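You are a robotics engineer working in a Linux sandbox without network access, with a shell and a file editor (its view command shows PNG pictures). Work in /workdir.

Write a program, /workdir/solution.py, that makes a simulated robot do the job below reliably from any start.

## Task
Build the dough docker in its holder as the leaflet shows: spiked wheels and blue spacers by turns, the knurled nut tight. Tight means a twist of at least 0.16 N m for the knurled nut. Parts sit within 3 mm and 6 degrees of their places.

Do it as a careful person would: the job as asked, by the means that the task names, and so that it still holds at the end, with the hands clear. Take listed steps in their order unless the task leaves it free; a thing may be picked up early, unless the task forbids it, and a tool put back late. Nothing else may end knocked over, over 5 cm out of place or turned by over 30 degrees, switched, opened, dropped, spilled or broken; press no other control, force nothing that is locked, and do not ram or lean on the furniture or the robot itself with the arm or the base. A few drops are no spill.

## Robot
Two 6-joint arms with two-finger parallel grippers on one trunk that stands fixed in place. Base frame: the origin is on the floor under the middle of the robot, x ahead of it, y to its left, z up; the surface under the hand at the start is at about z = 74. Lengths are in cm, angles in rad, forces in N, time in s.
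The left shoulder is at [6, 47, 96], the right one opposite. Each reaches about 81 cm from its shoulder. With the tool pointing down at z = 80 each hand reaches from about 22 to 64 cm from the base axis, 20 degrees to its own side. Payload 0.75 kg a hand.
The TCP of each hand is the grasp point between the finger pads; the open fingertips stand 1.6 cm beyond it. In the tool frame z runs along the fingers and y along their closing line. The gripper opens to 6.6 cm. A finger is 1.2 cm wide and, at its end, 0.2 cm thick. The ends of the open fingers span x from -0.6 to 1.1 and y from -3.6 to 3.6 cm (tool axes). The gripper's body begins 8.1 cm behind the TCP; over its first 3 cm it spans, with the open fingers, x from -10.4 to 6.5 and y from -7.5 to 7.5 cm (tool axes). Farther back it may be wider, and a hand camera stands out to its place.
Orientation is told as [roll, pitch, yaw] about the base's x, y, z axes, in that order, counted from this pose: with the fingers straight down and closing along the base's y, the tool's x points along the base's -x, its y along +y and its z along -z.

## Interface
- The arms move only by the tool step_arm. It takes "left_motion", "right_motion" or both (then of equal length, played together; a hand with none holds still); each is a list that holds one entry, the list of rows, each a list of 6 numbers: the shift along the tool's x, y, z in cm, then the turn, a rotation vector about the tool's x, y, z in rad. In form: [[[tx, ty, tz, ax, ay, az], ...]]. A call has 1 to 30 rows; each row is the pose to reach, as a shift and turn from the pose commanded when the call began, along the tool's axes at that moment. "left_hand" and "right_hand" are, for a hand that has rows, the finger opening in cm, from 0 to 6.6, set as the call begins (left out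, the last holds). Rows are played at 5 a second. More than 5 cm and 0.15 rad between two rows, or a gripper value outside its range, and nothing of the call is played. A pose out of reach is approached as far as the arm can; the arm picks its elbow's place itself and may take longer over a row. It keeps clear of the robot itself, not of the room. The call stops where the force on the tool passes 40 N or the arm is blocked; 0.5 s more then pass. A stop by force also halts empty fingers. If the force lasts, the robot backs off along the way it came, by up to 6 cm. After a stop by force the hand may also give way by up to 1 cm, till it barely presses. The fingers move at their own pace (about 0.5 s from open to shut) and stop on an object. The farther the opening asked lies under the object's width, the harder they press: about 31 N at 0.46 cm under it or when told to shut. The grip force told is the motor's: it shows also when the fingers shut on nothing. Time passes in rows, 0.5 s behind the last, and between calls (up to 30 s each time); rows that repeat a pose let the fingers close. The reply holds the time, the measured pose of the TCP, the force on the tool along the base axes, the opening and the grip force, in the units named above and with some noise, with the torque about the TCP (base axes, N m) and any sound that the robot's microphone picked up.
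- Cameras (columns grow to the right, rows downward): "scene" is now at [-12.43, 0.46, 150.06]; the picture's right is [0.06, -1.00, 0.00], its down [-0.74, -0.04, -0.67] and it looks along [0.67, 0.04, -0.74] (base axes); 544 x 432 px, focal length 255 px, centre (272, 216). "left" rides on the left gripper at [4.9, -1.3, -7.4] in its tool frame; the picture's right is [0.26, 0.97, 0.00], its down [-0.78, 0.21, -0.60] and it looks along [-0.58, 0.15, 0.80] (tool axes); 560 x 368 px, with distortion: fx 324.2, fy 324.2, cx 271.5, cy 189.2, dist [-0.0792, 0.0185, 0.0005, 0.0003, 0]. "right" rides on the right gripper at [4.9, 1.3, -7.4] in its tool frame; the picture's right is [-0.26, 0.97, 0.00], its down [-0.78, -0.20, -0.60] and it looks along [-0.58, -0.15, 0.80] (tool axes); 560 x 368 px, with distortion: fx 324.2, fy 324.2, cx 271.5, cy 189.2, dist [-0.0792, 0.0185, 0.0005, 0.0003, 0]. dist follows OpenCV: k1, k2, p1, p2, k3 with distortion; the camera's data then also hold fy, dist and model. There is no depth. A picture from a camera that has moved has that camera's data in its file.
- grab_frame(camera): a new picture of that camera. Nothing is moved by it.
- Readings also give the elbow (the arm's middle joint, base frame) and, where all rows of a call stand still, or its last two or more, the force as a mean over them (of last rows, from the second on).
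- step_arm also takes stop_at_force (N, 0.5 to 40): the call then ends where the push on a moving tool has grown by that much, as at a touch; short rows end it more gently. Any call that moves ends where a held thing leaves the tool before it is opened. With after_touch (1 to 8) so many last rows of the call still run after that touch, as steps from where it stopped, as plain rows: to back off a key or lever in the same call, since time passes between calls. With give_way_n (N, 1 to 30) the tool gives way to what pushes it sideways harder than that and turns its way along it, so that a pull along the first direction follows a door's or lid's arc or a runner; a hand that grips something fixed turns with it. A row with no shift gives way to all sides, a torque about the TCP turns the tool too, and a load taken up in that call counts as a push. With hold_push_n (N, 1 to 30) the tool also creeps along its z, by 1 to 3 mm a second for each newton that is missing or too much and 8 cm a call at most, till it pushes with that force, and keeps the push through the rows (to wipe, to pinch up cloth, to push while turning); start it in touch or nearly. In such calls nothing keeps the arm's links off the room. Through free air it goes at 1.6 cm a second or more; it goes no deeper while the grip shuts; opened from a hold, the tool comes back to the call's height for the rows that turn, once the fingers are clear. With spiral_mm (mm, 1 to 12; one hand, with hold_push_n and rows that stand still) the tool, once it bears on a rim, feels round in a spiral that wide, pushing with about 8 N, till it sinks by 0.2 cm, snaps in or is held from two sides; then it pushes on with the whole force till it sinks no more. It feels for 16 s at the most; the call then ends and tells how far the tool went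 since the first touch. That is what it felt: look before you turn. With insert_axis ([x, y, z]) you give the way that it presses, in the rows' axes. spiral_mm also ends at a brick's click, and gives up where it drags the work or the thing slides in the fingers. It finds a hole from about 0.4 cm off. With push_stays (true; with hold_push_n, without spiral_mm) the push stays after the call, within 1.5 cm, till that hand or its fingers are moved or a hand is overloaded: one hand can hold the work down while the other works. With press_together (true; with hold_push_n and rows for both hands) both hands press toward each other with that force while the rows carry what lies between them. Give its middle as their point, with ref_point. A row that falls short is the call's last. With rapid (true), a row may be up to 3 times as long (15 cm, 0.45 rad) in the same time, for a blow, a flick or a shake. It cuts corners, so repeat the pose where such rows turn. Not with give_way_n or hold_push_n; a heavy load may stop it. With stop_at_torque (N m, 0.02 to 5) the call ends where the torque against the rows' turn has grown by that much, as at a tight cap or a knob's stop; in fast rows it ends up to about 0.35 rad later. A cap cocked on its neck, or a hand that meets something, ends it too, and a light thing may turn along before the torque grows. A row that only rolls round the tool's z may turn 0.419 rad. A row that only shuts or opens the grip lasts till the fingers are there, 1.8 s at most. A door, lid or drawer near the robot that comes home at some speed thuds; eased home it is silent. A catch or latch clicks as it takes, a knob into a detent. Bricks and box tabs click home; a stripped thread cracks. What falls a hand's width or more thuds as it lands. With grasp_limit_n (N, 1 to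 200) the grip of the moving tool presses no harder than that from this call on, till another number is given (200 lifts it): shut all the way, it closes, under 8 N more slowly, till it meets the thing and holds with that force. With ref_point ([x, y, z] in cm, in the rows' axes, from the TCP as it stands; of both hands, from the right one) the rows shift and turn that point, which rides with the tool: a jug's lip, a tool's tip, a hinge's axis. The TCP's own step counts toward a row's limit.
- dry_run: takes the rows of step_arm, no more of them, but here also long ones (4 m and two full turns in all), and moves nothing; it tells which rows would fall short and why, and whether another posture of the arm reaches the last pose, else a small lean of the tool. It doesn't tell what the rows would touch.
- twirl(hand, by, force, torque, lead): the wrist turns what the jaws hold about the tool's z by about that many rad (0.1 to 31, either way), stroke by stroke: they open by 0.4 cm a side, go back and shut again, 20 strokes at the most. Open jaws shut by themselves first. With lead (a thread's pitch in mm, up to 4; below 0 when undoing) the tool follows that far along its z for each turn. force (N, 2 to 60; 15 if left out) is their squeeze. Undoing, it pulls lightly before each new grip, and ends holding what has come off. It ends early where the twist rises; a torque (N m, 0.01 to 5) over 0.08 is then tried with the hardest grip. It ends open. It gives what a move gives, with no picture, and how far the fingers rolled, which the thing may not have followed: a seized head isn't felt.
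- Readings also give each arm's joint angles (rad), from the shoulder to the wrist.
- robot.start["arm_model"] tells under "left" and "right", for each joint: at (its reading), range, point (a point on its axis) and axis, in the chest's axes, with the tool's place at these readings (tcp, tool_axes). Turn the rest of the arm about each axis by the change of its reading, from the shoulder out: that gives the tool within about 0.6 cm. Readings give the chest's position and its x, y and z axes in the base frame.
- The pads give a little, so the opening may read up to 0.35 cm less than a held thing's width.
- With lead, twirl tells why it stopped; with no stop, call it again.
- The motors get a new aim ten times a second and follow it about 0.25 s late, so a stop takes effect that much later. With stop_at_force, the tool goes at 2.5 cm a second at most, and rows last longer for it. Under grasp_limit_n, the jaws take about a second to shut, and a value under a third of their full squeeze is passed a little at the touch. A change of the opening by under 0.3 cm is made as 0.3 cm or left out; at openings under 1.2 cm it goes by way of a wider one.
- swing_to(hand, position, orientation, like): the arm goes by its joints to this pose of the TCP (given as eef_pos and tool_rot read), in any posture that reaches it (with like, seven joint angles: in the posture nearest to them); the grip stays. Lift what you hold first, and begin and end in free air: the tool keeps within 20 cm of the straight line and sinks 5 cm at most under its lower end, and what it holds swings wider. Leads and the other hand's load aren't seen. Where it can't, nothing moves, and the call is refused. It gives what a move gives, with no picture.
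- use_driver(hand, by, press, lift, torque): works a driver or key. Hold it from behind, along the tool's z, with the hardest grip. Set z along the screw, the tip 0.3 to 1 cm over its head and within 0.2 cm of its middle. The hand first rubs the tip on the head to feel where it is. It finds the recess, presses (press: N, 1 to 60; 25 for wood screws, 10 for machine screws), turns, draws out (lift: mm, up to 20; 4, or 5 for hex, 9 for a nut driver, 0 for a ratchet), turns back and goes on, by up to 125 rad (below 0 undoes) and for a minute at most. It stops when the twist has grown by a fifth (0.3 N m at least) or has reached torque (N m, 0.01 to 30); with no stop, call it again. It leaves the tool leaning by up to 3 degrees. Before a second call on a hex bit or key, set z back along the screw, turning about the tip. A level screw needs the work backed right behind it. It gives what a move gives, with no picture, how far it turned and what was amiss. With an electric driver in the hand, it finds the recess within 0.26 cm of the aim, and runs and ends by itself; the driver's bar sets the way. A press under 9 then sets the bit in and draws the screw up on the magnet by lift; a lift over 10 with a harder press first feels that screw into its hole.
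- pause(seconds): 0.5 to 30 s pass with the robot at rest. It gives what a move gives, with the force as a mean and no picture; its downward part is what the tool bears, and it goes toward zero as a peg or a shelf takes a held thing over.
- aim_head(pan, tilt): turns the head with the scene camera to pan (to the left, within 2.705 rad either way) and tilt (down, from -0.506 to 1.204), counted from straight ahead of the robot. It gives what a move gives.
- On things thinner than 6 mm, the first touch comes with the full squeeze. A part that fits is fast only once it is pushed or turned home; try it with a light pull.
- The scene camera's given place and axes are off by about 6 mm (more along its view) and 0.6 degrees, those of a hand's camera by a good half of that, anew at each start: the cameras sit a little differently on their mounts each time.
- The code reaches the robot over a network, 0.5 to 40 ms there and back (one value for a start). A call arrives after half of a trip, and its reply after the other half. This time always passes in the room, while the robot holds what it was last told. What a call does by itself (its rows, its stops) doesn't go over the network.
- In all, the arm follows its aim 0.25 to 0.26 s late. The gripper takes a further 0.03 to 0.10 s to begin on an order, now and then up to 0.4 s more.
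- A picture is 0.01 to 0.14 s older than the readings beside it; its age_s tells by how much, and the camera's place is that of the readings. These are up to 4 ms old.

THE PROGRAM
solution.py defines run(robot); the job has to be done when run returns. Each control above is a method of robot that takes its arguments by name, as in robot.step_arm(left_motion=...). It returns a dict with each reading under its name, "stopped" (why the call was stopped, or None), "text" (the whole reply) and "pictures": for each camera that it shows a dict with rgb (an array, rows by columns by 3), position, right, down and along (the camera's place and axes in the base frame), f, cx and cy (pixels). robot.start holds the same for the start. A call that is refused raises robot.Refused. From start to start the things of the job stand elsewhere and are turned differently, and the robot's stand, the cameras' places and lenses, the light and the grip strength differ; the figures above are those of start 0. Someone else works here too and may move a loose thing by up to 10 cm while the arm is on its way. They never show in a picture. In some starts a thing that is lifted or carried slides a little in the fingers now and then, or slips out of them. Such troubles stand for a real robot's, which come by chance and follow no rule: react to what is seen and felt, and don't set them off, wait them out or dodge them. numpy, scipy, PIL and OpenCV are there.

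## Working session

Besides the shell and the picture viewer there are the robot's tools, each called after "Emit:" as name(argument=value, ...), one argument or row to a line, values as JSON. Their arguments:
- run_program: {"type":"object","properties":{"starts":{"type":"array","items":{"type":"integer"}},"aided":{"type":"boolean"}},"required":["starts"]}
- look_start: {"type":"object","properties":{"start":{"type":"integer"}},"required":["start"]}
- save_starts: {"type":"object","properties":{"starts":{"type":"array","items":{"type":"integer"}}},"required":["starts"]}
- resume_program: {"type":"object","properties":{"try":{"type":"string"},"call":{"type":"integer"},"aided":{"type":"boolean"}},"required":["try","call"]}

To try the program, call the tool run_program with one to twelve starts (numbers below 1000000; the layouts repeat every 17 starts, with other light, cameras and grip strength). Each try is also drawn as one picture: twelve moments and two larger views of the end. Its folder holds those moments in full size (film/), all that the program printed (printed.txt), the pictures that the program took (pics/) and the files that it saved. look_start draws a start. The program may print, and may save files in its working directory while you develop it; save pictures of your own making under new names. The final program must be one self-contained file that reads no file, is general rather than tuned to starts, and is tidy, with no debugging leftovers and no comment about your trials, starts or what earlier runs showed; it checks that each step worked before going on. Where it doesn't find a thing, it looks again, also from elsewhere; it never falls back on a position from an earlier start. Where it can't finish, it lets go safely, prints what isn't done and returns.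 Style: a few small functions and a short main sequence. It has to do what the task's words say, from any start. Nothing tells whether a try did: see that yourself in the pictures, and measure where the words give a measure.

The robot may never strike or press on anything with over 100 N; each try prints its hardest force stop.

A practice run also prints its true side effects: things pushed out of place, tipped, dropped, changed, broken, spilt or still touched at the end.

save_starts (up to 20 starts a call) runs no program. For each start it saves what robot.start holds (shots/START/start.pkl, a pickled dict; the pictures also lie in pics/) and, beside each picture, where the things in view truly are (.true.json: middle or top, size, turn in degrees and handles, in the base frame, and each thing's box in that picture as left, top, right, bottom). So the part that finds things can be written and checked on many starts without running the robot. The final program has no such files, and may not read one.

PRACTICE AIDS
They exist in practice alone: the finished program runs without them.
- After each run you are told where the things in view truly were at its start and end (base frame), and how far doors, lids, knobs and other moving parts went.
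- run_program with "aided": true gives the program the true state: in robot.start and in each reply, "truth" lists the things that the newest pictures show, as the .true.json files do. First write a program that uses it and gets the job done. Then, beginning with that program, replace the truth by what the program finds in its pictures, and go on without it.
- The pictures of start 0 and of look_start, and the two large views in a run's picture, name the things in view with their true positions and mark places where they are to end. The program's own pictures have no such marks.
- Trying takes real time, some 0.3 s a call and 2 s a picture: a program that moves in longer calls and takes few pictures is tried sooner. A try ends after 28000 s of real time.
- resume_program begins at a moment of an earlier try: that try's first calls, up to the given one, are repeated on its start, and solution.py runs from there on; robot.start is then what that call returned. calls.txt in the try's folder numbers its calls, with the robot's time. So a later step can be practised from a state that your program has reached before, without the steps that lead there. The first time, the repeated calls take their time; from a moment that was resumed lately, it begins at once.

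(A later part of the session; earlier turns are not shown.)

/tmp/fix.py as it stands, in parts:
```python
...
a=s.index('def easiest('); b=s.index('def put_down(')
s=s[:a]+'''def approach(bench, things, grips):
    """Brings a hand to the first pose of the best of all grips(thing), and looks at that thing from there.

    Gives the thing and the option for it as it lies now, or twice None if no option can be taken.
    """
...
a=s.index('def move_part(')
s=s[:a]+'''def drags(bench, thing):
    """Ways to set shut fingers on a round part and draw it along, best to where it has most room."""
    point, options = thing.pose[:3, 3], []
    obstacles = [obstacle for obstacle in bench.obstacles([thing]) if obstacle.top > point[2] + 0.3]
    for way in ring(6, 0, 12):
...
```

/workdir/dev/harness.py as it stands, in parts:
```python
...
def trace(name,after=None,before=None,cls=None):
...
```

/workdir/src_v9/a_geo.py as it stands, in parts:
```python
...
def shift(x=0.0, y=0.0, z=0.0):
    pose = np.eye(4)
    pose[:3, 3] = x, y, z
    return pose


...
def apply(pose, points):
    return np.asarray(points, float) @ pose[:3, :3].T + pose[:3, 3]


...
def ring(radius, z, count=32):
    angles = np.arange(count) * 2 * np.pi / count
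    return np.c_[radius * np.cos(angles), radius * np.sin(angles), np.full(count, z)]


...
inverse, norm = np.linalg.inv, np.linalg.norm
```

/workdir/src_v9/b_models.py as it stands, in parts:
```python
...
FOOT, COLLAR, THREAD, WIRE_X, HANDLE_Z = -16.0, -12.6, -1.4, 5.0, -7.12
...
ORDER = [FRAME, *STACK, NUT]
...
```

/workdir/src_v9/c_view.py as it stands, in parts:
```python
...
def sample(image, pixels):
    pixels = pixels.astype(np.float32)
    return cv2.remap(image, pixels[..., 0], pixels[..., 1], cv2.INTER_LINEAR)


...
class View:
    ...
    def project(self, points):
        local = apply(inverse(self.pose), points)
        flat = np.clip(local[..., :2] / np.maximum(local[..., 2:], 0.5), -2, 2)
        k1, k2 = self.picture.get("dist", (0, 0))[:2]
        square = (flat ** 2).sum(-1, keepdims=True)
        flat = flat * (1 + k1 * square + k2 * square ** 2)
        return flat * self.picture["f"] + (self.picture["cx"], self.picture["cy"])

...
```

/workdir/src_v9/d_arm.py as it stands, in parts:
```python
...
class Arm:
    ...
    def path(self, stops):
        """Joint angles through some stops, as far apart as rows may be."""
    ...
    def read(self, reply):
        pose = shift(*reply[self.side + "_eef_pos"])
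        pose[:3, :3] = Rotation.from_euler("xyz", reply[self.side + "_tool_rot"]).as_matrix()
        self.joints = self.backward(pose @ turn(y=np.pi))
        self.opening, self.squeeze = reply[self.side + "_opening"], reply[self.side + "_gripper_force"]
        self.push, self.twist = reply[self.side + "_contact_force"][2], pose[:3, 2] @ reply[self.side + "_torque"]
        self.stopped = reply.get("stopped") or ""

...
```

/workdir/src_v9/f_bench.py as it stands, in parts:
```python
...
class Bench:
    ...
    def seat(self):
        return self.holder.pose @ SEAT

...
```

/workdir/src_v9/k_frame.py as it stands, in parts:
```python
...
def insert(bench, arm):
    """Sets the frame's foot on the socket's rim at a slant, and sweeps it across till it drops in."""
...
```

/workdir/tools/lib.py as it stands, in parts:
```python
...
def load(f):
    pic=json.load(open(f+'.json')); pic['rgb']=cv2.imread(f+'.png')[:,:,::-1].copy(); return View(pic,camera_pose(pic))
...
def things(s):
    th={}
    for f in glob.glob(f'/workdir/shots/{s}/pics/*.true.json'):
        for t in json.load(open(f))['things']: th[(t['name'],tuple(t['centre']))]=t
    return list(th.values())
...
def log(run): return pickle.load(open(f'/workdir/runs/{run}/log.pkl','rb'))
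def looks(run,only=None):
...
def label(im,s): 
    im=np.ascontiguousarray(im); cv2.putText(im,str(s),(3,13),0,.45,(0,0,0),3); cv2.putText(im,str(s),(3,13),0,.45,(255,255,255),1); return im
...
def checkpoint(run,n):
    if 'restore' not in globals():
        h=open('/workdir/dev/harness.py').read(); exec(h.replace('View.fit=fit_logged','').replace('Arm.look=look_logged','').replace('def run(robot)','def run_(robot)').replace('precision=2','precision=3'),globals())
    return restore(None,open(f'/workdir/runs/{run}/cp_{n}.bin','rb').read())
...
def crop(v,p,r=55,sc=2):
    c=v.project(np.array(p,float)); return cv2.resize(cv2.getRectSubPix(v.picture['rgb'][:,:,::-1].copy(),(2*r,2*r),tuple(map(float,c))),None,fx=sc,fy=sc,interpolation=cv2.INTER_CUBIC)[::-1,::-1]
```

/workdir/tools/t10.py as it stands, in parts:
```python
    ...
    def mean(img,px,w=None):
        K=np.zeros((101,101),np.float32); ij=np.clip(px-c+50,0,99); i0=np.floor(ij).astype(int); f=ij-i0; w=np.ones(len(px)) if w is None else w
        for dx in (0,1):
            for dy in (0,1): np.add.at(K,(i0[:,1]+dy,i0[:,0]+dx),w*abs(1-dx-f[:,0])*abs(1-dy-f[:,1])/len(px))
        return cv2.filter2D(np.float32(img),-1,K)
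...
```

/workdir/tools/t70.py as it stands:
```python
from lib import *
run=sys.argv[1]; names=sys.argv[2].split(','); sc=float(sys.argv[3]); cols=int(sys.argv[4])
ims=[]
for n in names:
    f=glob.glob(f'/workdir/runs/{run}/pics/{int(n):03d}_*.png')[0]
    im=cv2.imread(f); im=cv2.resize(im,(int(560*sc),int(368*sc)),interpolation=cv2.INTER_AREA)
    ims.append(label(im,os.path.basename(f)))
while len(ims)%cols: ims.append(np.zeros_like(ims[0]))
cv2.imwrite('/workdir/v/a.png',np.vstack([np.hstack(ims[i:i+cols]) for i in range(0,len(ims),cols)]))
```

View /workdir/v/a.png

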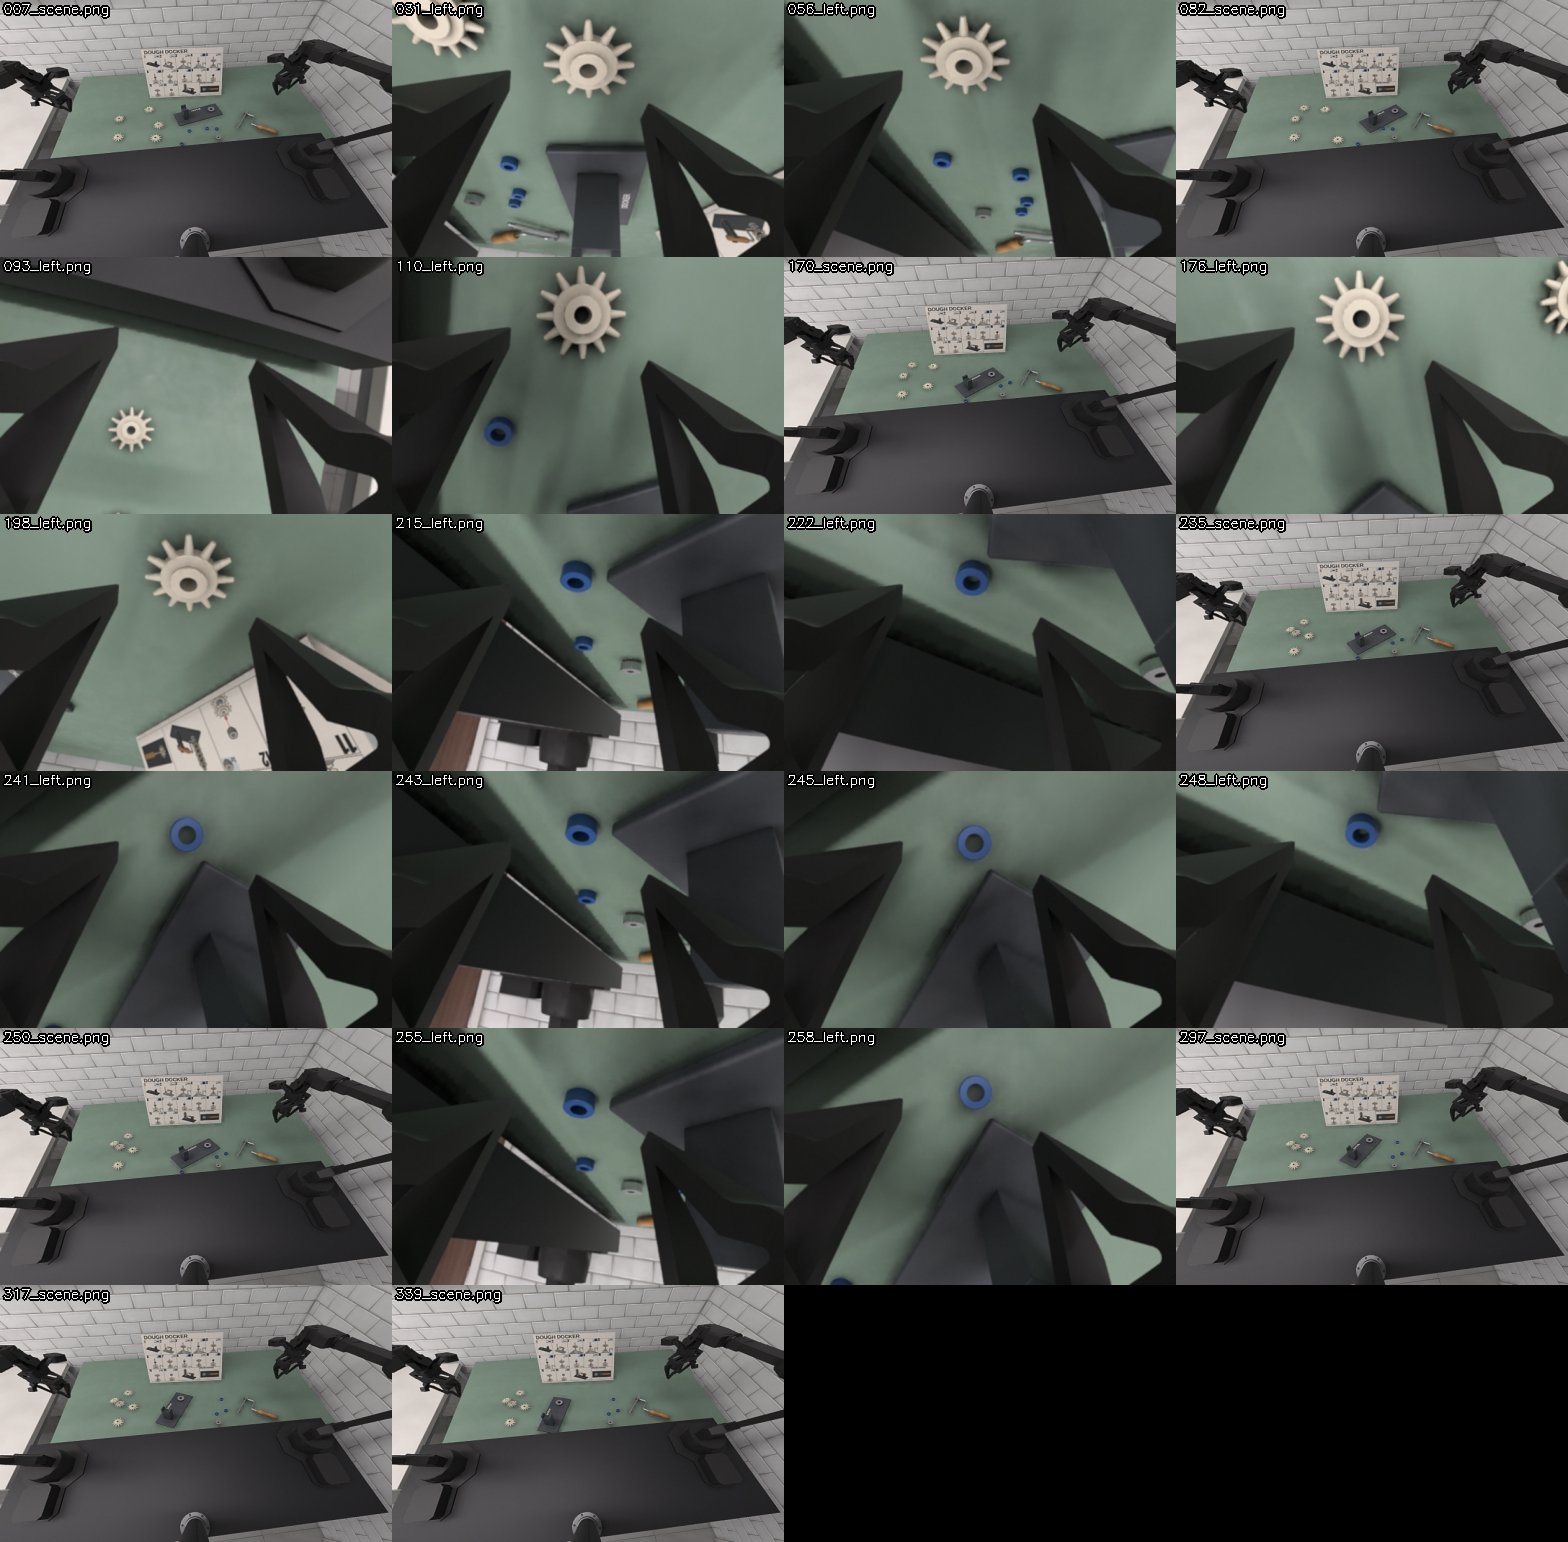

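```bash
cd /workdir; cat runs/053_start1005/printed.txt; ls runs/053_start1005/pics | grep png | tr '\n' ' '; echo; cat runs/053_start1004/printed.txt;  ls runs/053_start1004/pics | grep png | tr '\n' ' '
```

```text
Setback: the spacer is not where it was
Setback: the spacer is not where it was
Setback: no part is to be had that is needed now
Setback: no part is to be had that is needed now
Setback: no part is to be had that is needed now
Setback: no part is to be had that is needed now
Setback: no part is to be had that is needed now
Setback: no part is to be had that is needed now
Not done: put on spacer 4; put on wheel 5; put on the nut and tighten it
000_left.png 000_right.png 000_scene.png 003_left.png 006_right.png 007_scene.png 010_left.png 014_left.png 016_left.png 021_right.png 025_right.png 028_right.png 030_right.png 033_right.png 037_left.png 041_right.png 057_left.png 059_left.png 075_left.png 077_left.png 086_left.png 091_left.png 093_left.png 095_left.png 108_left.png 110_left.png 123_left.png 126_left.png 128_scene.png 130_left.png 133_left.png 145_left.png 147_left.png 163_left.png 165_left.png 177_left.png 179_left.png 192_left.png 196_left.png 206_left.png 209_left.png 224_left.png 226_left.png 238_left.png 240_left.png 254_left.png 256_left.png 265_left.png 268_left.png 281_left.png 284_left.png 294_left.png 296_left.png 307_left.png 309_left.png 324_left.png 327_left.png 329_scene.png 331_left.png 333_left.png 335_left.png 337_left.png 339_left.png 341_left.png 344_right.png 348_left.png 351_right.png 353_right.png 356_left.png 360_right.png 362_right.png 365_left.png 367_left.png 370_right.png 372_right.png 374_right.png 376_right.png 380_left.png 383_right.png 386_left.png 389_right.png 391_right.png 395_left.png 397_left.png 399_left.png 402_right.png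 405_left.png 408_right.png 410_right.png 413_right.png 416_left.png 418_left.png 421_right.png 424_left.png 426_scene.png 428_left.png 430_scene.png 432_left.png 434_scene.png 436_left.png 438_left.png 440_scene.png 442_left.png 444_scene.png 446_left.png 
Setback: the wheel is not where it was
Setback: no part is to be had that is needed now
Setback: no part is to be had that is needed now
Setback: no part is to be had that is needed now
Setback: no part is to be had that is needed now
Setback: no part is to be had that is needed now
Setback: no part is to be had that is needed now
Setback: no part is to be had that is needed now
Not done: put on wheel 5; put on the nut and tighten it
000_left.png 000_right.png 000_scene.png 003_left.png 006_right.png 007_scene.png 010_left.png 014_left.png 017_left.png 021_right.png 025_right.png 028_right.png 032_left.png 035_left.png 061_right.png 080_scene.png 082_right.png 085_right.png 100_scene.png 102_right.png 105_right.png 122_scene.png 124_right.png 127_right.png 139_left.png 141_left.png 157_left.png 159_left.png 167_left.png 171_left.png 173_left.png 176_left.png 187_left.png 190_left.png 202_left.png 206_right.png 218_right.png 220_right.png 235_right.png 238_left.png 250_left.png 252_left.png 264_left.png 266_left.png 276_left.png 278_left.png 290_left.png 292_left.png 304_left.png 306_left.png 318_left.png 322_left.png 333_left.png 335_left.png 350_left.png 353_left.png 355_scene.png 357_left.png 359_left.png 370_left.png 372_left.png 386_left.png 388_left.png 390_left.png 410_left.png 422_left.png 424_left.png 437_left.png 439_left.png 441_scene.png 443_left.png 445_scene.png 447_left.png 449_scene.png 451_left.png 453_left.png 455_scene.png 457_left.png 459_scene.png 461_left.png 463_scene.png 465_left.png 
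```

```bash
cd /workdir/tools; python3 t70.py 053_start1005 7,128,324,327,329,333,335,337,339,341,344,348,351,353,356,360,362,365,367,370,372,374,376,380,383,386,389,391,395,397,399,402,405,408,410 0.56 5
```

```text
(no output)
```

View /workdir/v/a.png

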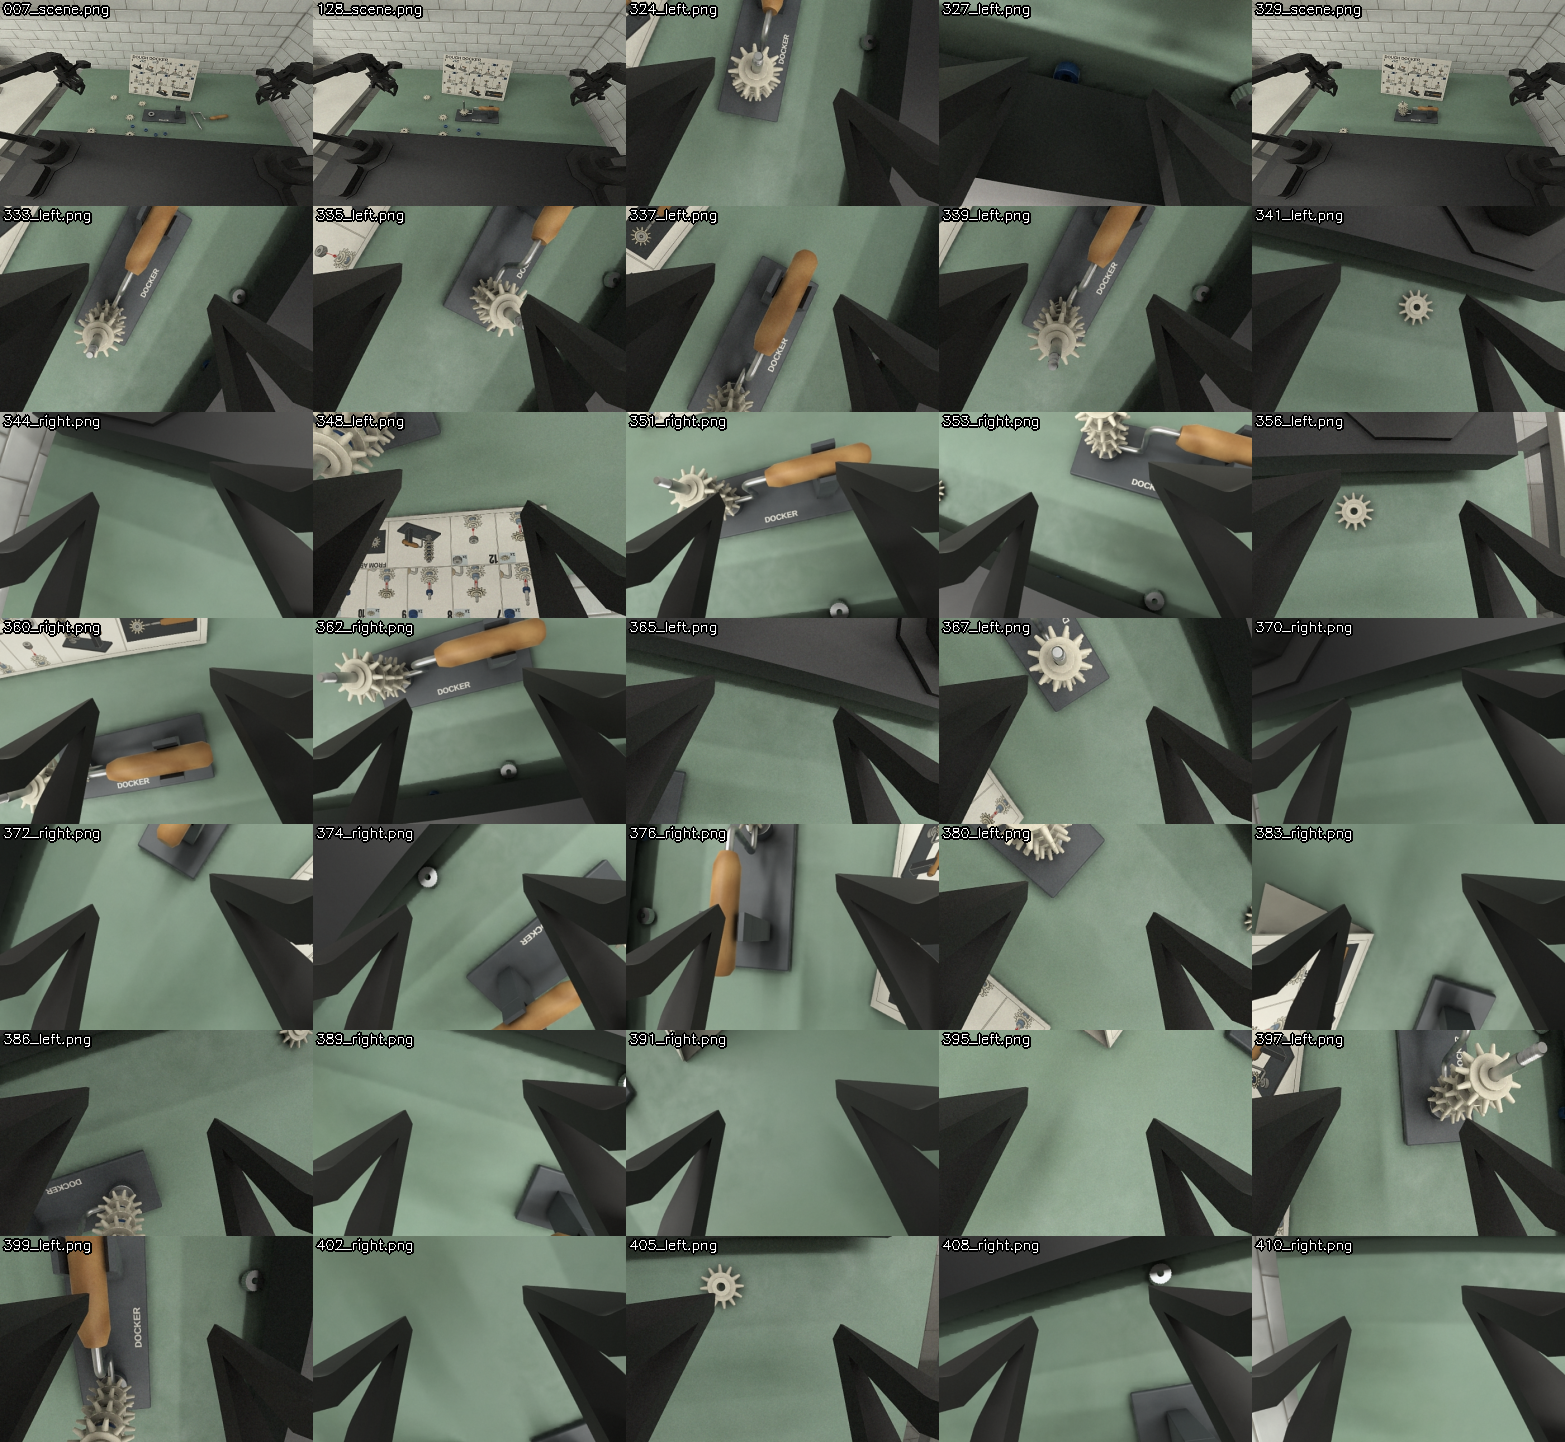

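```bash
cd /workdir/tools; cat > t72.py <<'E'
import glob,pickle,numpy as np,sys
sys.path.insert(0,'.')
from lib import *
n=0
for f in sorted(glob.glob('/workdir/runs/*/log.pkl')):
    if f.split('/')[-2][:3]<'025': continue
    try: L=pickle.load(open(f,'rb'))
    except Exception as e: continue
    seen={}
    calls=[e for e in L if e[0]=='call']
    if len(calls)<300: continue
    n+=1
    for e in calls:
        for t in e[4].get('truth',[]) or []:
            c=t['centre']
            if c[0]<21.5 and c[2]<76.5 and c[2]>73: seen.setdefault((t['name'].split()[-1],round(c[0]*2)/2,round(c[1])),(e[1],c))
    if seen: print(f.split('/')[-2],[(k[0],v) for k,v in seen.items()][:4])
print(n)
E
time python3 t72.py; python3 - <<'E'
import sys; sys.path.insert(0,'/workdir/tools')
from lib import *
for s in range(17):
    try: T=things(s)
    except Exception as e: print(s,e); continue
    print(s,sorted([(round(t['centre'][0],1),t['name'].split()[-1][:2]) for t in T if t['centre'][0]<32]))
E
```

```text
035_start1 [('spacer', (8, [18.9, -2.4, 74.5]))]
038_start13 [('spacer', (10, [20.5, 8.6, 74.5])), ('nut', (15, [19.9, -21.2, 74.7])), ('spacer', (218, [20.5, 8.5, 74.5]))]
038_start5 [('spacer', (8, [21.2, 7.3, 74.5]))]
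040_start13 [('spacer', (10, [20.5, 8.6, 74.5])), ('nut', (18, [19.9, -21.2, 74.7])), ('nut', (374, [20.0, -15.0, 74.7])), ('nut', (376, [20.1, -11.9, 74.7]))]
040_start18 [('spacer', (8, [18.9, -2.4, 74.5])), ('spacer', (390, [19.4, -2.3, 74.5]))]
040_start19 [('nut', (8, [18.8, -4.6, 74.7])), ('nut', (338, [18.8, -4.5, 74.8]))]
040_start5 [('spacer', (8, [21.2, 7.3, 74.5])), ('spacer', (173, [21.3, 7.3, 74.5]))]
042_start35 [('spacer', (8, [18.9, -2.4, 74.5]))]
042_start36 [('nut', (8, [18.8, -4.6, 74.7]))]
042_start39 [('spacer', (8, [21.2, 7.3, 74.5])), ('spacer', (174, [21.3, 7.5, 74.5]))]
042_start49 [('nut', (487, [21.4, -23.9, 74.7]))]
043_start35 [('spacer', (8, [18.9, -2.4, 74.5]))]
043_start36 [('nut', (8, [18.8, -4.6, 74.7])), ('nut', (426, [18.7, -4.6, 74.7])), ('nut', (443, [18.8, -4.4, 74.8]))]
043_start39 [('spacer', (8, [21.2, 7.3, 74.5]))]
043_start5 [('spacer', (8, [21.2, 7.3, 74.5]))]
045_start52 [('spacer', (8, [18.9, -2.4, 74.5]))]
045_start53 [('nut', (8, [18.8, -4.6, 74.7])), ('nut', (374, [18.8, -4.5, 74.8])), ('nut', (375, [20.7, -4.7, 75.4]))]
045_start56 [('spacer', (8, [21.2, 7.3, 74.5]))]
051_start115 [('spacer', (8, [20.5, 8.6, 74.5])), ('nut', (16, [19.9, -21.2, 74.7]))]
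051_start120 [('spacer', (8, [18.9, -2.4, 74.5])), ('wheel', (528, [20.6, 24.0, 74.7]))]
051_start124 [('spacer', (16, [21.2, 7.3, 74.5]))]
051_start137 [('spacer', (8, [18.9, -2.4, 74.5])), ('spacer', (366, [17.1, -6.7, 74.5]))]
051_start149 [('spacer', (8, [20.5, 8.6, 74.5])), ('nut', (16, [19.9, -21.2, 74.7]))]
051_start52 [('spacer', (8, [18.9, -2.4, 74.5]))]
052_start120 [('spacer', (8, [18.9, -2.4, 74.5]))]
052_start124 [('spacer', (16, [21.2, 7.3, 74.5]))]
052_start200 [('spacer', (8, [20.5, 8.6, 74.5])), ('nut', (16, [19.9, -21.2, 74.7])), ('spacer', (479, [20.2, 8.5, 74.6]))]
052_start205 [('spacer', (8, [18.9, -2.4, 74.5]))]
052_start206 [('nut', (8, [18.8, -4.6, 74.7])), ('nut', (393, [18.8, -4.5, 74.8]))]
052_start52 [('spacer', (8, [18.9, -2.4, 74.5]))]
87
0 []
1 [(22.4, 'wh'), (22.5, 'wh'), (24.8, 'nu'), (27.7, 'sp'), (28.2, 'sp')]
2 [(22.1, 'wh'), (22.9, 'wh')]
3 []
4 []
5 [(27.8, 'sp'), (28.6, 'wh'), (29.4, 'wh')]
6 []
7 [(30.1, 'wh'), (30.3, 'nu')]
8 [(23.7, 'wh')]
9 [(27.9, 'sp'), (30.4, 'sp')]
10 [(24.2, 'nu'), (25.3, 'wh')]
11 [(29.8, 'nu')]
12 [(29.4, 'sp'), (29.6, 'sp'), (30.8, 'nu')]
13 [(23.9, 'wh'), (25.0, 'sp'), (25.8, 'sp'), (28.3, 'wh'), (29.4, 'sp')]
14 [(24.8, 'nu'), (28.5, 'wh'), (30.7, 'fr'), (31.5, 'wh')]
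15 [(27.4, 'wh'), (31.2, 'wh')]
16 [(29.9, 'wh'), (30.7, 'sp')]
real	0m5.916s
user	0m5.862s
sys	0m0.224s
```

```bash
cd /workdir/tools; grep -h -E "SETBACK.*(not where it was)" ../runs/0[345]*/trace.txt | sed 's/.*SETBACK//' | cut -c1-50 | sort | uniq -c; python3 - <<'E'
import sys; sys.path.insert(0,'/workdir/tools')
from lib import *
L=log('052_start200'); e=[e for e in L if e[0]=='call' and e[4].get('truth')][5]; print(e[4]['truth'][:3])
E
python3 - <<'E'
import sys; sys.path.insert(0,'/workdir/tools')
from lib import *
# first place at which each thing is seen against the layout's places
lay={}
for f in sorted(glob.glob('/workdir/runs/*/log.pkl')):
    run=f.split('/')[-2]
    if run[:3]<'030': continue
    L=pickle.load(open(f,'rb')); calls=[e for e in L if e[0]=='call']
    if len(calls)<300: continue
    known={}; out=[]
    lastgrip=-99
    for e in calls:
        r=e[4]
        holding=max(r.get('left_gripper_force',0),r.get('right_gripper_force',0))>4
        if holding: lastgrip=e[1]
        if e[2]!='grab_frame': continue
        for t in r.get('truth',[]) or []:
            c=np.array(t['centre']); nm=t['name'].split()[-1]
            if nm not in('wheel','spacer','nut') or c[2]>75.6: continue
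            K=known.setdefault(nm,[])
            if not any(norm(c[:2]-k[:2])<1.5 for k in K):
                if e[1]>40: out.append((nm,e[1],tuple(c[:2]),e[1]-lastgrip))
                K.append(c)
    print(run,[o for o in out if o[2][0]<27])
E
```

```text
      2  Unfinished('the nut is not where it was')
      1  Unfinished('the spacer is not where it was')
      3  the frame is not where it was @ attempt>set_frame
      2  the holder is not where it was @ attempt>set_fram
     13  the nut is not where it was
     17  the nut is not where it was @ attempt>fit_nut>sea
      1  the spacer is not where it was @ attempt>set_fram
     13  the spacer is not where it was @ attempt>thread_p
      2  the wheel is not where it was @ attempt>set_frame
     14  the wheel is not where it was @ attempt>thread_pa
[{'name': 'docker holder', 'centre': [38.3, 0.1, 79.4], 'size': [25.0, 10.0, 10.9], 'yaw': 91.0, 'tilt': 0, 'foot_top_z': [74.0, 84.9]}, {'name': 'docker frame', 'centre': [39.3, -29.7, 75.3], 'size': [20.1, 2.6, 16.0], 'yaw': -96.0, 'tilt': 88, 'foot_top_z': [73.8, 76.8]}, {'name': 'spiked wheel', 'centre': [28.3, 18.6, 74.7], 'size': [5.6, 5.6, 1.4], 'yaw': -91.0, 'tilt': 0, 'foot_top_z': [74.0, 75.4]}]
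035_start1 []
035_start11 []
035_start7 []
038_start0 []
038_start10 []
038_start12 []
038_start13 []
038_start14 []
038_start15 []
038_start3 []
038_start4 []
038_start5 []
038_start6 []
038_start8 []
040_start13 [('nut', 375, (np.float64(20.0), np.float64(-15.0)), 7), ('nut', 377, (np.float64(20.1), np.float64(-11.9)), 9)]
040_start14 [('wheel', 43, (np.float64(26.2), np.float64(13.7)), 4)]
040_start15 []
040_start18 []
040_start19 []
040_start24 []
040_start28 []
040_start33 []
040_start4 []
040_start5 []
040_start8 []
040_start9 []
041_start3 []
041_start4 []
041_start9 []
042_start34 [('spacer', 213, (np.float64(13.2), np.float64(35.0)), 3)]
042_start35 [('wheel', 67, (np.float64(25.7), np.float64(27.5)), 34), ('wheel', 645, (np.float64(26.6), np.float64(32.8)), 8), ('spacer', 719, (np.float64(26.9), np.float64(-4.9)), 5)]
042_start36 [('wheel', 194, (np.float64(21.7), np.float64(8.4)), 3)]
042_start37 []
042_start39 []
042_start40 []
042_start41 []
042_start45 [('spacer', 185, (np.float64(26.8), np.float64(3.4)), 3), ('wheel', 362, (np.float64(26.0), np.float64(17.1)), 3)]
042_start46 [('nut', 618, (np.float64(25.6), np.float64(-3.4)), 3)]
042_start49 []
042_start50 [('wheel', 598, (np.float64(-3.6), np.float64(30.5)), 3)]
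043_start34 []
043_start35 []
043_start36 []
043_start38 []
043_start39 []
043_start42 []
043_start43 []
043_start44 [('wheel', 479, (np.float64(22.8), np.float64(3.1)), 5)]
043_start46 []
043_start5 []
043_start50 []
045_start40 []
045_start44 []
045_start51 []
045_start52 []
045_start53 [('nut', 378, (np.float64(20.7), np.float64(-4.7)), 4), ('nut', 409, (np.float64(25.8), np.float64(-0.1)), 5)]
045_start54 []
045_start55 []
045_start56 []
045_start57 []
045_start58 []
045_start59 []
045_start60 []
051_start115 [('wheel', 274, (np.float64(22.3), np.float64(31.1)), 4)]
051_start119 []
051_start120 [('wheel', 531, (np.float64(20.6), np.float64(24.2)), 4), ('wheel', 561, (np.float64(21.6), np.float64(26.5)), 4)]
051_start123 []
051_start124 []
051_start134 []
051_start137 [('spacer', 367, (np.float64(17.1), np.float64(-6.7)), 7)]
051_start149 []
051_start153 []
051_start160 []
051_start177 [('wheel', 74, (np.float64(26.0), np.float64(34.9)), 16), ('wheel', 76, (np.float64(24.9), np.float64(33.6)), 18)]
051_start52 []
052_start120 []
052_start124 []
052_start160 []
052_start200 []
052_start201 [('wheel', 64, (np.float64(26.7), np.float64(10.4)), 5)]
052_start202 [('spacer', 387, (np.float64(24.3), np.float64(0.5)), 2), ('spacer', 440, (np.float64(23.5), np.float64(4.1)), 2)]
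052_start203 []
052_start204 []
052_start205 []
052_start206 []
052_start207 []
052_start52 []
```

```bash
cd /workdir/tools; cat > t73.py <<'E'
from lib import *
import re
rows=[]
for d in sorted(glob.glob('/workdir/runs/0[45]*/trace.txt')):
    run=d.split('/')[-2]
    if run[:3]<'042': continue
    T=open(d).read()
    marks=[(int(m[0]),m[1]) for m in re.findall(r'\[(\d+) \d+s\] == mark put on (wheel|spacer) ',T)]
    if not marks: continue
    V=looks(run,{n for n,_ in marks})
    for n,k in marks:
        if n not in V: continue
        try: b=checkpoint(run,n)
        except Exception as e: continue
        v=V[n]; top=COLLAR+sum(x.height for x in b.built)
        if len(b.built)==2: continue
        z=top-(1.4 if k=='wheel' else 0)
        px=v.project(apply(b.seat@shift(z=z),[ring(r,0) for r in (0.7,1.0,1.3)]))
        bl=sample(v.colour,px)[...,2]; med=np.median(v.colour[...,2])
        rows.append((run,n,k,np.mean(bl>0.4),np.mean(bl-med>0.3),np.percentile(bl,85),med))
pickle.dump(rows,open('/workdir/v/blue.pkl','wb'))
for k in ('wheel','spacer'):
    R=[r for r in rows if r[2]==k]; A=np.array([r[3:] for r in R]); print(k,len(R)); print(np.percentile(A,[0,1,5,50,95,99,100],axis=0))
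    for r in sorted(R,key=lambda r:r[3]*(1 if k=='spacer' else -1))[:5]: print(r)
E
time python3 t73.py
```

```text
wheel 218
[[ 0.     0.    -0.365 -0.237]
 [ 0.     0.    -0.349 -0.236]
 [ 0.     0.    -0.201 -0.098]
 [ 0.     0.    -0.074  0.02 ]
 [ 0.     0.     0.036  0.137]
 [ 0.     0.     0.078  0.183]
 [ 0.     0.     0.093  0.184]]
('042_start34', 195, 'wheel', np.float64(0.0), np.float64(0.0), np.float32(-0.05010379), np.float32(0.06756663))
('042_start34', 405, 'wheel', np.float64(0.0), np.float64(0.0), np.float32(-0.04172788), np.float32(0.06689))
('042_start34', 480, 'wheel', np.float64(0.0), np.float64(0.0), np.float32(-0.02698921), np.float32(0.06642151))
('042_start35', 357, 'wheel', np.float64(0.0), np.float64(0.0), np.float32(-0.017439414), np.float32(0.019979239))
('042_start35', 413, 'wheel', np.float64(0.0), np.float64(0.0), np.float32(-0.027866036), np.float32(0.06785488))
spacer 222
[[ 0.     0.     0.    -0.236]
 [ 0.135  0.221  0.378 -0.235]
 [ 0.177  0.24   0.436 -0.107]
 [ 0.312  0.344  0.662  0.021]
 [ 0.375  0.385  0.815  0.136]
 [ 0.427  0.464  0.863  0.184]
 [ 0.448  0.479  0.907  0.185]]
('042_start35', 610, 'spacer', np.float64(0.0), np.float64(0.0), np.float32(0.0), np.float32(0.026109695))
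('052_start200', 334, 'spacer', np.float64(0.0), np.float64(0.0), np.float32(0.0), np.float32(-0.03279817))
('045_start51', 226, 'spacer', np.float64(0.13541666666666666), np.float64(0.28125), np.float32(0.3758037), np.float32(-0.2357583))
('051_start115', 206, 'spacer', np.float64(0.13541666666666666), np.float64(0.3229166666666667), np.float32(0.3934527), np.float32(-0.07815969))
('043_start44', 383, 'spacer', np.float64(0.14583333333333334), np.float64(0.23958333333333334), np.float32(0.3861471), np.float32(-0.06322193))
real	0m8.977s
user	0m8.776s
sys	0m0.272s
```

```bash
cd /workdir; grep -n -B8 -A2 "^\[334 .*mark" runs/052_start200/trace.txt | cut -c1-220; grep -B8 -A2 "^\[610 .*mark" runs/042_start35/trace.txt | cut -c1-220; grep -h "tops_stack False" runs/0[45]*/trace.txt | cut -c1-200 | head -40
```

```text
71-[179 318s]   settle True [ 0.06 -0.04 -0.  ]
72-[180 319s]     sink -0.04 [-0.04 -0.05 -0.04] [0.2, 1.1, 1.5] 
73-[181 320s]     sink 0.01 [0.03 0.01 0.01] [0.1, 0.0, 1.0] 
74-[181 320s]   way_upright 0.07 0.04
75-[182 321s]     sink 0.05 [-0.04  0.03  0.05] [0.8, -0.6, 0.4] 
76-[183 323s]     sink -0.06 [-0.04  0.01 -0.06] [-0.1, -0.3, 1.6] 
77-[191 331s]   tops_stack False ([34.5, -1.6, 80.5], -136.0, 0) ([36.3, 7.2, 83.2], 78.0, 0)
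78-[334 588s]   search False {'spacer': 3, 'wheel': 4, 'nut': 1}
79:[334 588s] == mark put on spacer 1
80-[336 590s]   measure left lean 0.46 wheel 0 {14: 0.98} [35.97 39.97 73.93] moved 0.1 true ([36.0, 40.2, 74.7], -15.0, 0)
81-[343 597s]   land [-0.07 -0.04 -0.05] [3.5, -0.3, 0.5] [(0.4, 1.0), (0.09, 1.0), (-0.01, 5.4), (-0.02, 14.3)]
[446 786s]   settle True [ 0.04 -0.03 -0.04]
[447 788s]     sink 0.16 [ 0.17 -0.03  0.16] [0.1, -0.3, 0.9] 
[448 788s]     sink 0.02 [0.01 0.09 0.02] [0.7, -0.4, 1.5] 
[448 788s]   way_upright -0.09 0.05
[449 790s]     sink 0.18 [0.13 0.13 0.18] [0.7, 0.2, 1.2] 
[450 791s]     sink 0.08 [0.11 0.11 0.08] [-0.1, 0.0, 1.0] 
[458 798s]   tops_stack False ([35.7, 1.2, 83.9], 27.0, 0) ([34.6, 10.1, 83.2], 97.0, 0)
[610 1071s]   search False {'wheel': 2, 'spacer': 1, 'nut': 1}
[610 1071s] == mark put on spacer 3
[613 1076s]   measure left lean 0.44 wheel 0 {14: 0.99, 2: 0.2} [22.27 23.75 73.96] moved 0.1 true ([22.5, 23.6, 74.7], 84.0, 0)
[620 1083s]   land [-0.04 -0.05 -0.08] [0.3, -0.5, -2.4] [(0.55, 1.5), (0.21, 1.0), (-0.01, 5.6), (-0.03, 16.1)]
[345 585s]   tops_stack False ([41.4, 11.1, 74.5], 54.0, 0) ([50.8, 9.0, 83.2], -75.0, 0)
[411 667s]   tops_stack False ([13.2, 35.0, 0.9], 88.0, 90) ([50.8, 9.0, 83.2], -74.0, 0)
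[486 750s]   tops_stack False ([13.2, 35.0, 0.9], 88.0, 90) ([50.8, 9.0, 83.2], -74.0, 0)
[629 1022s]   tops_stack False None ([50.8, 9.0, 83.2], -74.0, 0)
[757 1228s]   tops_stack False None ([50.8, 9.0, 83.2], -74.0, 0)
[897 1520s]   tops_stack False None ([50.8, 9.0, 83.2], -74.0, 0)
[1023 1777s]   tops_stack False None ([50.8, 9.0, 83.2], -74.0, 0)
[1156 2044s]   tops_stack False ([13.2, 35.0, 0.9], 88.0, 90) ([50.8, 9.0, 83.2], -74.0, 0)
[1286 2272s]   tops_stack False None ([50.8, 9.0, 83.2], -74.0, 0)
[458 798s]   tops_stack False ([35.7, 1.2, 83.9], 27.0, 0) ([34.6, 10.1, 83.2], 97.0, 0)
[514 832s]   tops_stack False ([44.2, 9.2, 85.3], 23.0, 0) ([41.7, 17.8, 83.2], 106.0, 0)
[508 823s]   tops_stack False ([39.8, 5.3, 85.3], -150.0, 0) ([44.2, -2.5, 83.2], -61.0, 0)
[570 894s]   tops_stack False ([39.6, 5.2, 87.6], -52.0, 179) ([44.2, -2.5, 83.2], -60.0, 1)
[363 642s]   tops_stack False ([40.8, 7.7, 80.5], 2.0, 0) ([43.7, -0.7, 83.2], -71.0, 0)
[435 734s]   tops_stack False ([40.8, 7.8, 82.9], 175.0, 0) ([43.7, -0.7, 83.2], -71.0, 0)
[507 824s]   tops_stack False ([40.8, 7.7, 85.3], -144.0, 0) ([43.7, -0.7, 83.2], -71.0, 0)
[732 1205s]   tops_stack False ([40.8, 7.8, 87.6], 114.0, 0) ([43.7, -0.7, 83.2], -71.0, 0)
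[860 1412s]   tops_stack False ([40.8, 7.8, 87.6], 114.0, 0) ([43.7, -0.7, 83.2], -71.0, 0)
[1002 1688s]   tops_stack False ([40.8, 7.8, 87.6], 114.0, 0) ([43.7, -0.7, 83.2], -71.0, 0)
[1160 2028s]   tops_stack False ([40.8, 7.8, 87.6], 114.0, 0) ([43.7, -0.7, 83.2], -71.0, 0)
[1286 2271s]   tops_stack False ([40.8, 7.8, 87.6], 114.0, 0) ([43.7, -0.7, 83.2], -71.0, 0)
[713 1148s]   tops_stack False ([37.6, 1.8, 87.6], 63.0, 0) ([35.4, 10.4, 83.2], 104.0, 0)
[850 1360s]   tops_stack False ([37.6, 1.8, 87.6], 63.0, 0) ([35.4, 10.4, 83.2], 104.0, 0)
[1010 1610s]   tops_stack False ([37.6, 1.8, 87.6], 63.0, 0) ([35.4, 10.4, 83.2], 104.0, 0)
[191 331s]   tops_stack False ([34.5, -1.6, 80.5], -136.0, 0) ([36.3, 7.2, 83.2], 78.0, 0)
```

```bash
cd /workdir/tools; cat > t74.py <<'E'
from lib import *
import re
ims=[]
for d in sorted(glob.glob('/workdir/runs/0[45]*/trace.txt')):
    run=d.split('/')[-2]
    T=open(d).read()
    F=[int(m) for m in re.findall(r'\[(\d+) \d+s\]   tops_stack False \(\[[^\]]*, 8\d\.\d\]',T)]
    if not F: continue
    cps=sorted(int(f.split('_')[-1][:-4]) for f in glob.glob(f'/workdir/runs/{run}/cp_*.bin'))
    allL=[e[1] for e in log(run) if e[0]=='look']
    for n in F[:3]:
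        ns=[k for k in allL if k<=n][-3:]
        V=looks(run,set(ns)); b=checkpoint(run,max(c for c in cps if c<ns[0]))
        top=COLLAR+sum(x.height for x in b.built); k=ORDER[len(b.built)]
        for v in V.values():
            z=top+(k.name=='spacer')
            px=v.project(apply(b.seat@shift(z=z),[ring(r,0) for r in (0.7,1.0,1.3)]))
            bl=sample(v.colour,px)[...,2]; med=np.median(v.colour[...,2])
            print(run,v.n,k.name,round(np.mean(bl>0.4),2),round(np.mean(bl-med>0.25),2),round(float(np.percentile(bl,85)),2),round(float(med),2))
            ims.append(label(crop(v,apply(b.seat,(0,0,z)),45,2),f'{run[2:]} {v.n}'))
while len(ims)%9: ims.append(np.zeros_like(ims[0]))
cv2.imwrite('/workdir/v/a.png',np.vstack([np.hstack(ims[i:i+9]) for i in range(0,len(ims),9)]))
E
time python3 t74.py
```

```text
042_start35 454 spacer 0.06 0.11 0.2 0.0
042_start35 456 spacer 0.07 0.12 0.17 0.0
042_start35 458 spacer 0.07 0.11 0.18 0.0
042_start45 510 wheel 0.25 0.32 0.55 -0.1
042_start45 512 wheel 0.34 0.41 0.61 -0.1
042_start45 514 wheel 0.22 0.36 0.46 -0.1
042_start46 504 wheel 0.32 0.33 0.65 0.1
042_start46 506 wheel 0.4 0.41 0.79 0.1
042_start46 508 wheel 0.25 0.3 0.57 0.1
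042_start46 566 wheel 0.32 0.33 0.66 0.1
042_start46 568 wheel 0.39 0.4 0.81 0.1
042_start46 570 wheel 0.32 0.38 0.58 0.1
042_start50 359 wheel 0.35 0.39 0.78 0.05
042_start50 361 wheel 0.43 0.47 0.76 0.05
042_start50 363 wheel 0.23 0.26 0.55 0.04
042_start50 430 wheel 0.34 0.36 0.66 0.07
042_start50 433 wheel 0.45 0.47 0.8 0.04
042_start50 435 wheel 0.25 0.29 0.55 0.05
042_start50 502 wheel 0.34 0.36 0.57 0.07
042_start50 505 wheel 0.45 0.45 0.83 0.04
042_start50 507 wheel 0.28 0.3 0.62 0.05
051_start120 709 wheel 0.36 0.36 0.77 0.08
051_start120 711 wheel 0.42 0.45 0.87 0.08
051_start120 713 wheel 0.38 0.39 0.77 0.08
051_start120 846 wheel 0.39 0.39 0.84 0.18
051_start120 848 wheel 0.45 0.44 0.92 0.18
051_start120 850 wheel 0.39 0.36 0.82 0.18
051_start120 1006 wheel 0.41 0.41 0.63 0.18
051_start120 1008 wheel 0.41 0.41 0.66 0.18
051_start120 1010 wheel 0.34 0.34 0.63 0.18
052_start200 187 spacer 0.08 0.25 0.33 0.0
052_start200 189 spacer 0.1 0.28 0.36 0.0
052_start200 191 spacer 0.09 0.26 0.38 0.0
real	0m1.868s
user	0m1.915s
sys	0m0.119s
```

View /workdir/v/a.png

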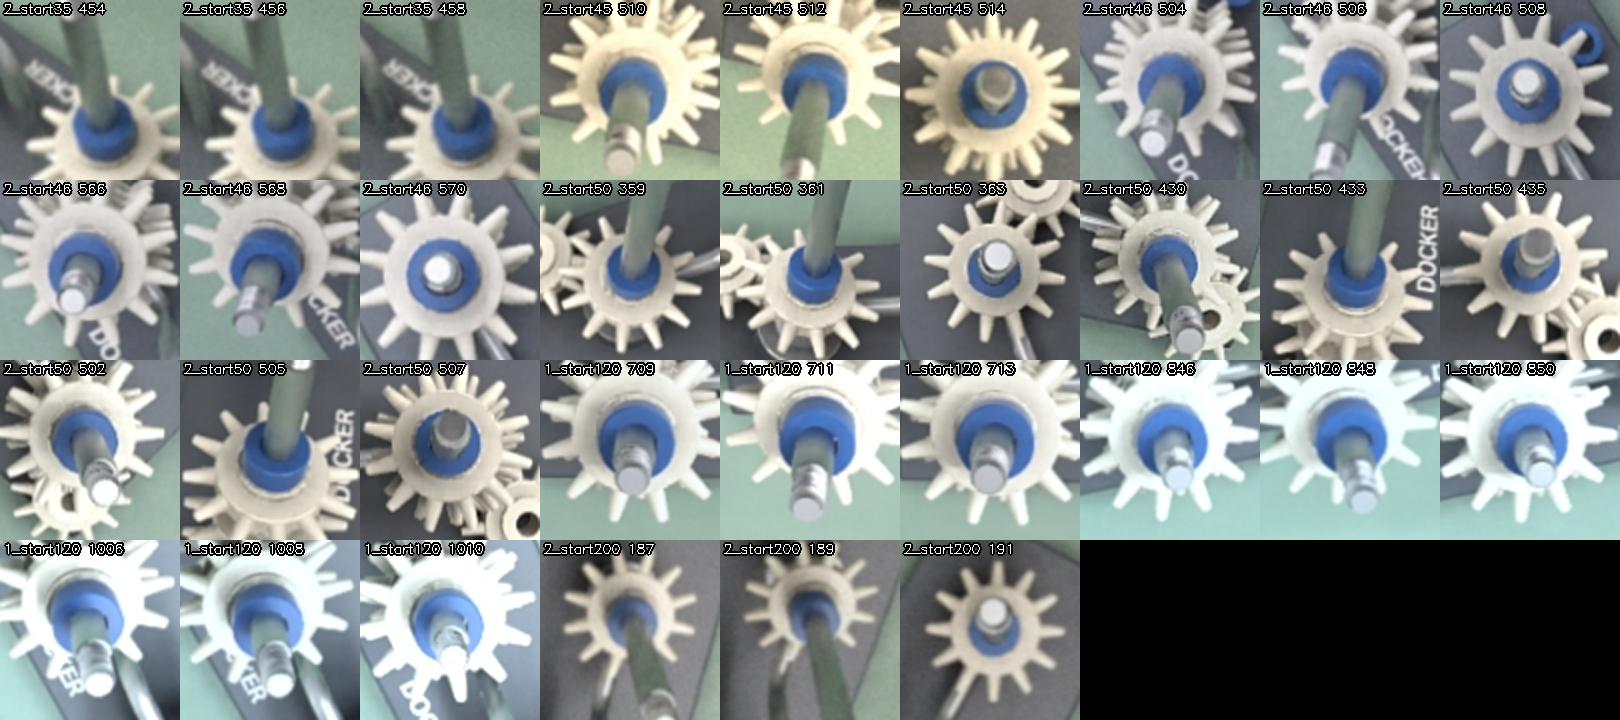

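```bash
cd /workdir/tools; cat > t73.py <<'E'
from lib import *
import re
rows=[]
for d in sorted(glob.glob('/workdir/runs/0[45]*/trace.txt')):
    run=d.split('/')[-2]
    if run[:3]<'042': continue
    T=open(d).read()
    ev=[(int(m[0]),m[1]) for m in re.findall(r'\[(\d+) \d+s\]   tops_stack (True|False) \(\[[^\]]*, [78]\d\.\d\]',T)]
    if not ev or run=='042_start34': continue
    cps=sorted(int(f.split('_')[-1][:-4]) for f in glob.glob(f'/workdir/runs/{run}/cp_*.bin'))
    allL=[e[1] for e in log(run) if e[0]=='look']
    want={}
    for n,r in ev:
        for k in [k for k in allL if k<=n][-(3 if r=='False' else 1):]: want[k]=(r,n)
    V=looks(run,set(want))
    for n,v in V.items():
        r,m=want[n]
        try:
            b=checkpoint(run,max(c for c in cps if c<n)); seat=checkpoint(run,m).seat if m in cps else b.seat
        except Exception as e: continue
        if not b.built or len(b.built)>9: continue
        k=ORDER[len(b.built)].name; top=COLLAR+sum(x.height for x in b.built)
        blue=k=='spacer' or r=='False'
        z=top+(k=='spacer'); med=np.median(v.colour[...,2])
        S=[]
        for off in np.r_[np.zeros((1,3)),ring(0.6,0,6)]:
            px=v.project(apply(seat@shift(z=z)@shift(*off),[ring(r,0) for r in (0.7,1.0,1.3,1.6)]))
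            bl=sample(v.colour,px)[...,2]-med
            S.append([np.mean(bl>t) for t in (0.15,0.2,0.25)])
        S=np.array(S)
        rows.append((run,n,blue,*S[0],*(S.min(0) if blue else S.max(0))))
for k in (False,True):
    R=[r for r in rows if r[2]==k]; A=np.array([r[3:] for r in R]); print(k,len(R)); print(np.percentile(A,[0,1,5,50,95,99,100],axis=0))
    for r in sorted(R,key=lambda r:r[7]*(1 if k else -1))[:6]: print(r[:2],np.array(r[3:]))
E
time python3 t73.py
```

```text
False 270
[[0. 0. 0. 0. 0. 0.]
 [0. 0. 0. 0. 0. 0.]
 [0. 0. 0. 0. 0. 0.]
 [0. 0. 0. 0. 0. 0.]
 [0. 0. 0. 0. 0. 0.]
 [0. 0. 0. 0. 0. 0.]
 [0. 0. 0. 0. 0. 0.]]
('042_start35', 258) [0. 0. 0. 0. 0. 0.]
('042_start35', 357) [0. 0. 0. 0. 0. 0.]
('042_start35', 413) [0. 0. 0. 0. 0. 0.]
('042_start35', 676) [0. 0. 0. 0. 0. 0.]
('042_start36', 227) [0. 0. 0. 0. 0. 0.]
('042_start36', 390) [0. 0. 0. 0. 0. 0.]
True 265
[[0.172 0.148 0.133 0.062 0.039 0.031]
 [0.19  0.184 0.166 0.103 0.077 0.069]
 [0.25  0.219 0.195 0.164 0.148 0.133]
 [0.297 0.281 0.273 0.188 0.172 0.156]
 [0.375 0.352 0.336 0.264 0.247 0.219]
 [0.406 0.375 0.367 0.281 0.266 0.258]
 [0.438 0.398 0.383 0.32  0.305 0.281]]
('042_start35', 456) [0.172 0.148 0.141 0.062 0.039 0.031]
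('042_start35', 458) [0.18  0.156 0.133 0.062 0.039 0.039]
('042_start35', 454) [0.172 0.164 0.133 0.062 0.047 0.031]
('052_start200', 191) [0.227 0.211 0.195 0.125 0.094 0.086]
('042_start50', 363) [0.219 0.203 0.195 0.125 0.117 0.102]
('042_start50', 435) [0.242 0.219 0.219 0.133 0.125 0.109]
real	0m14.907s
user	0m14.551s
sys	0m0.444s
```

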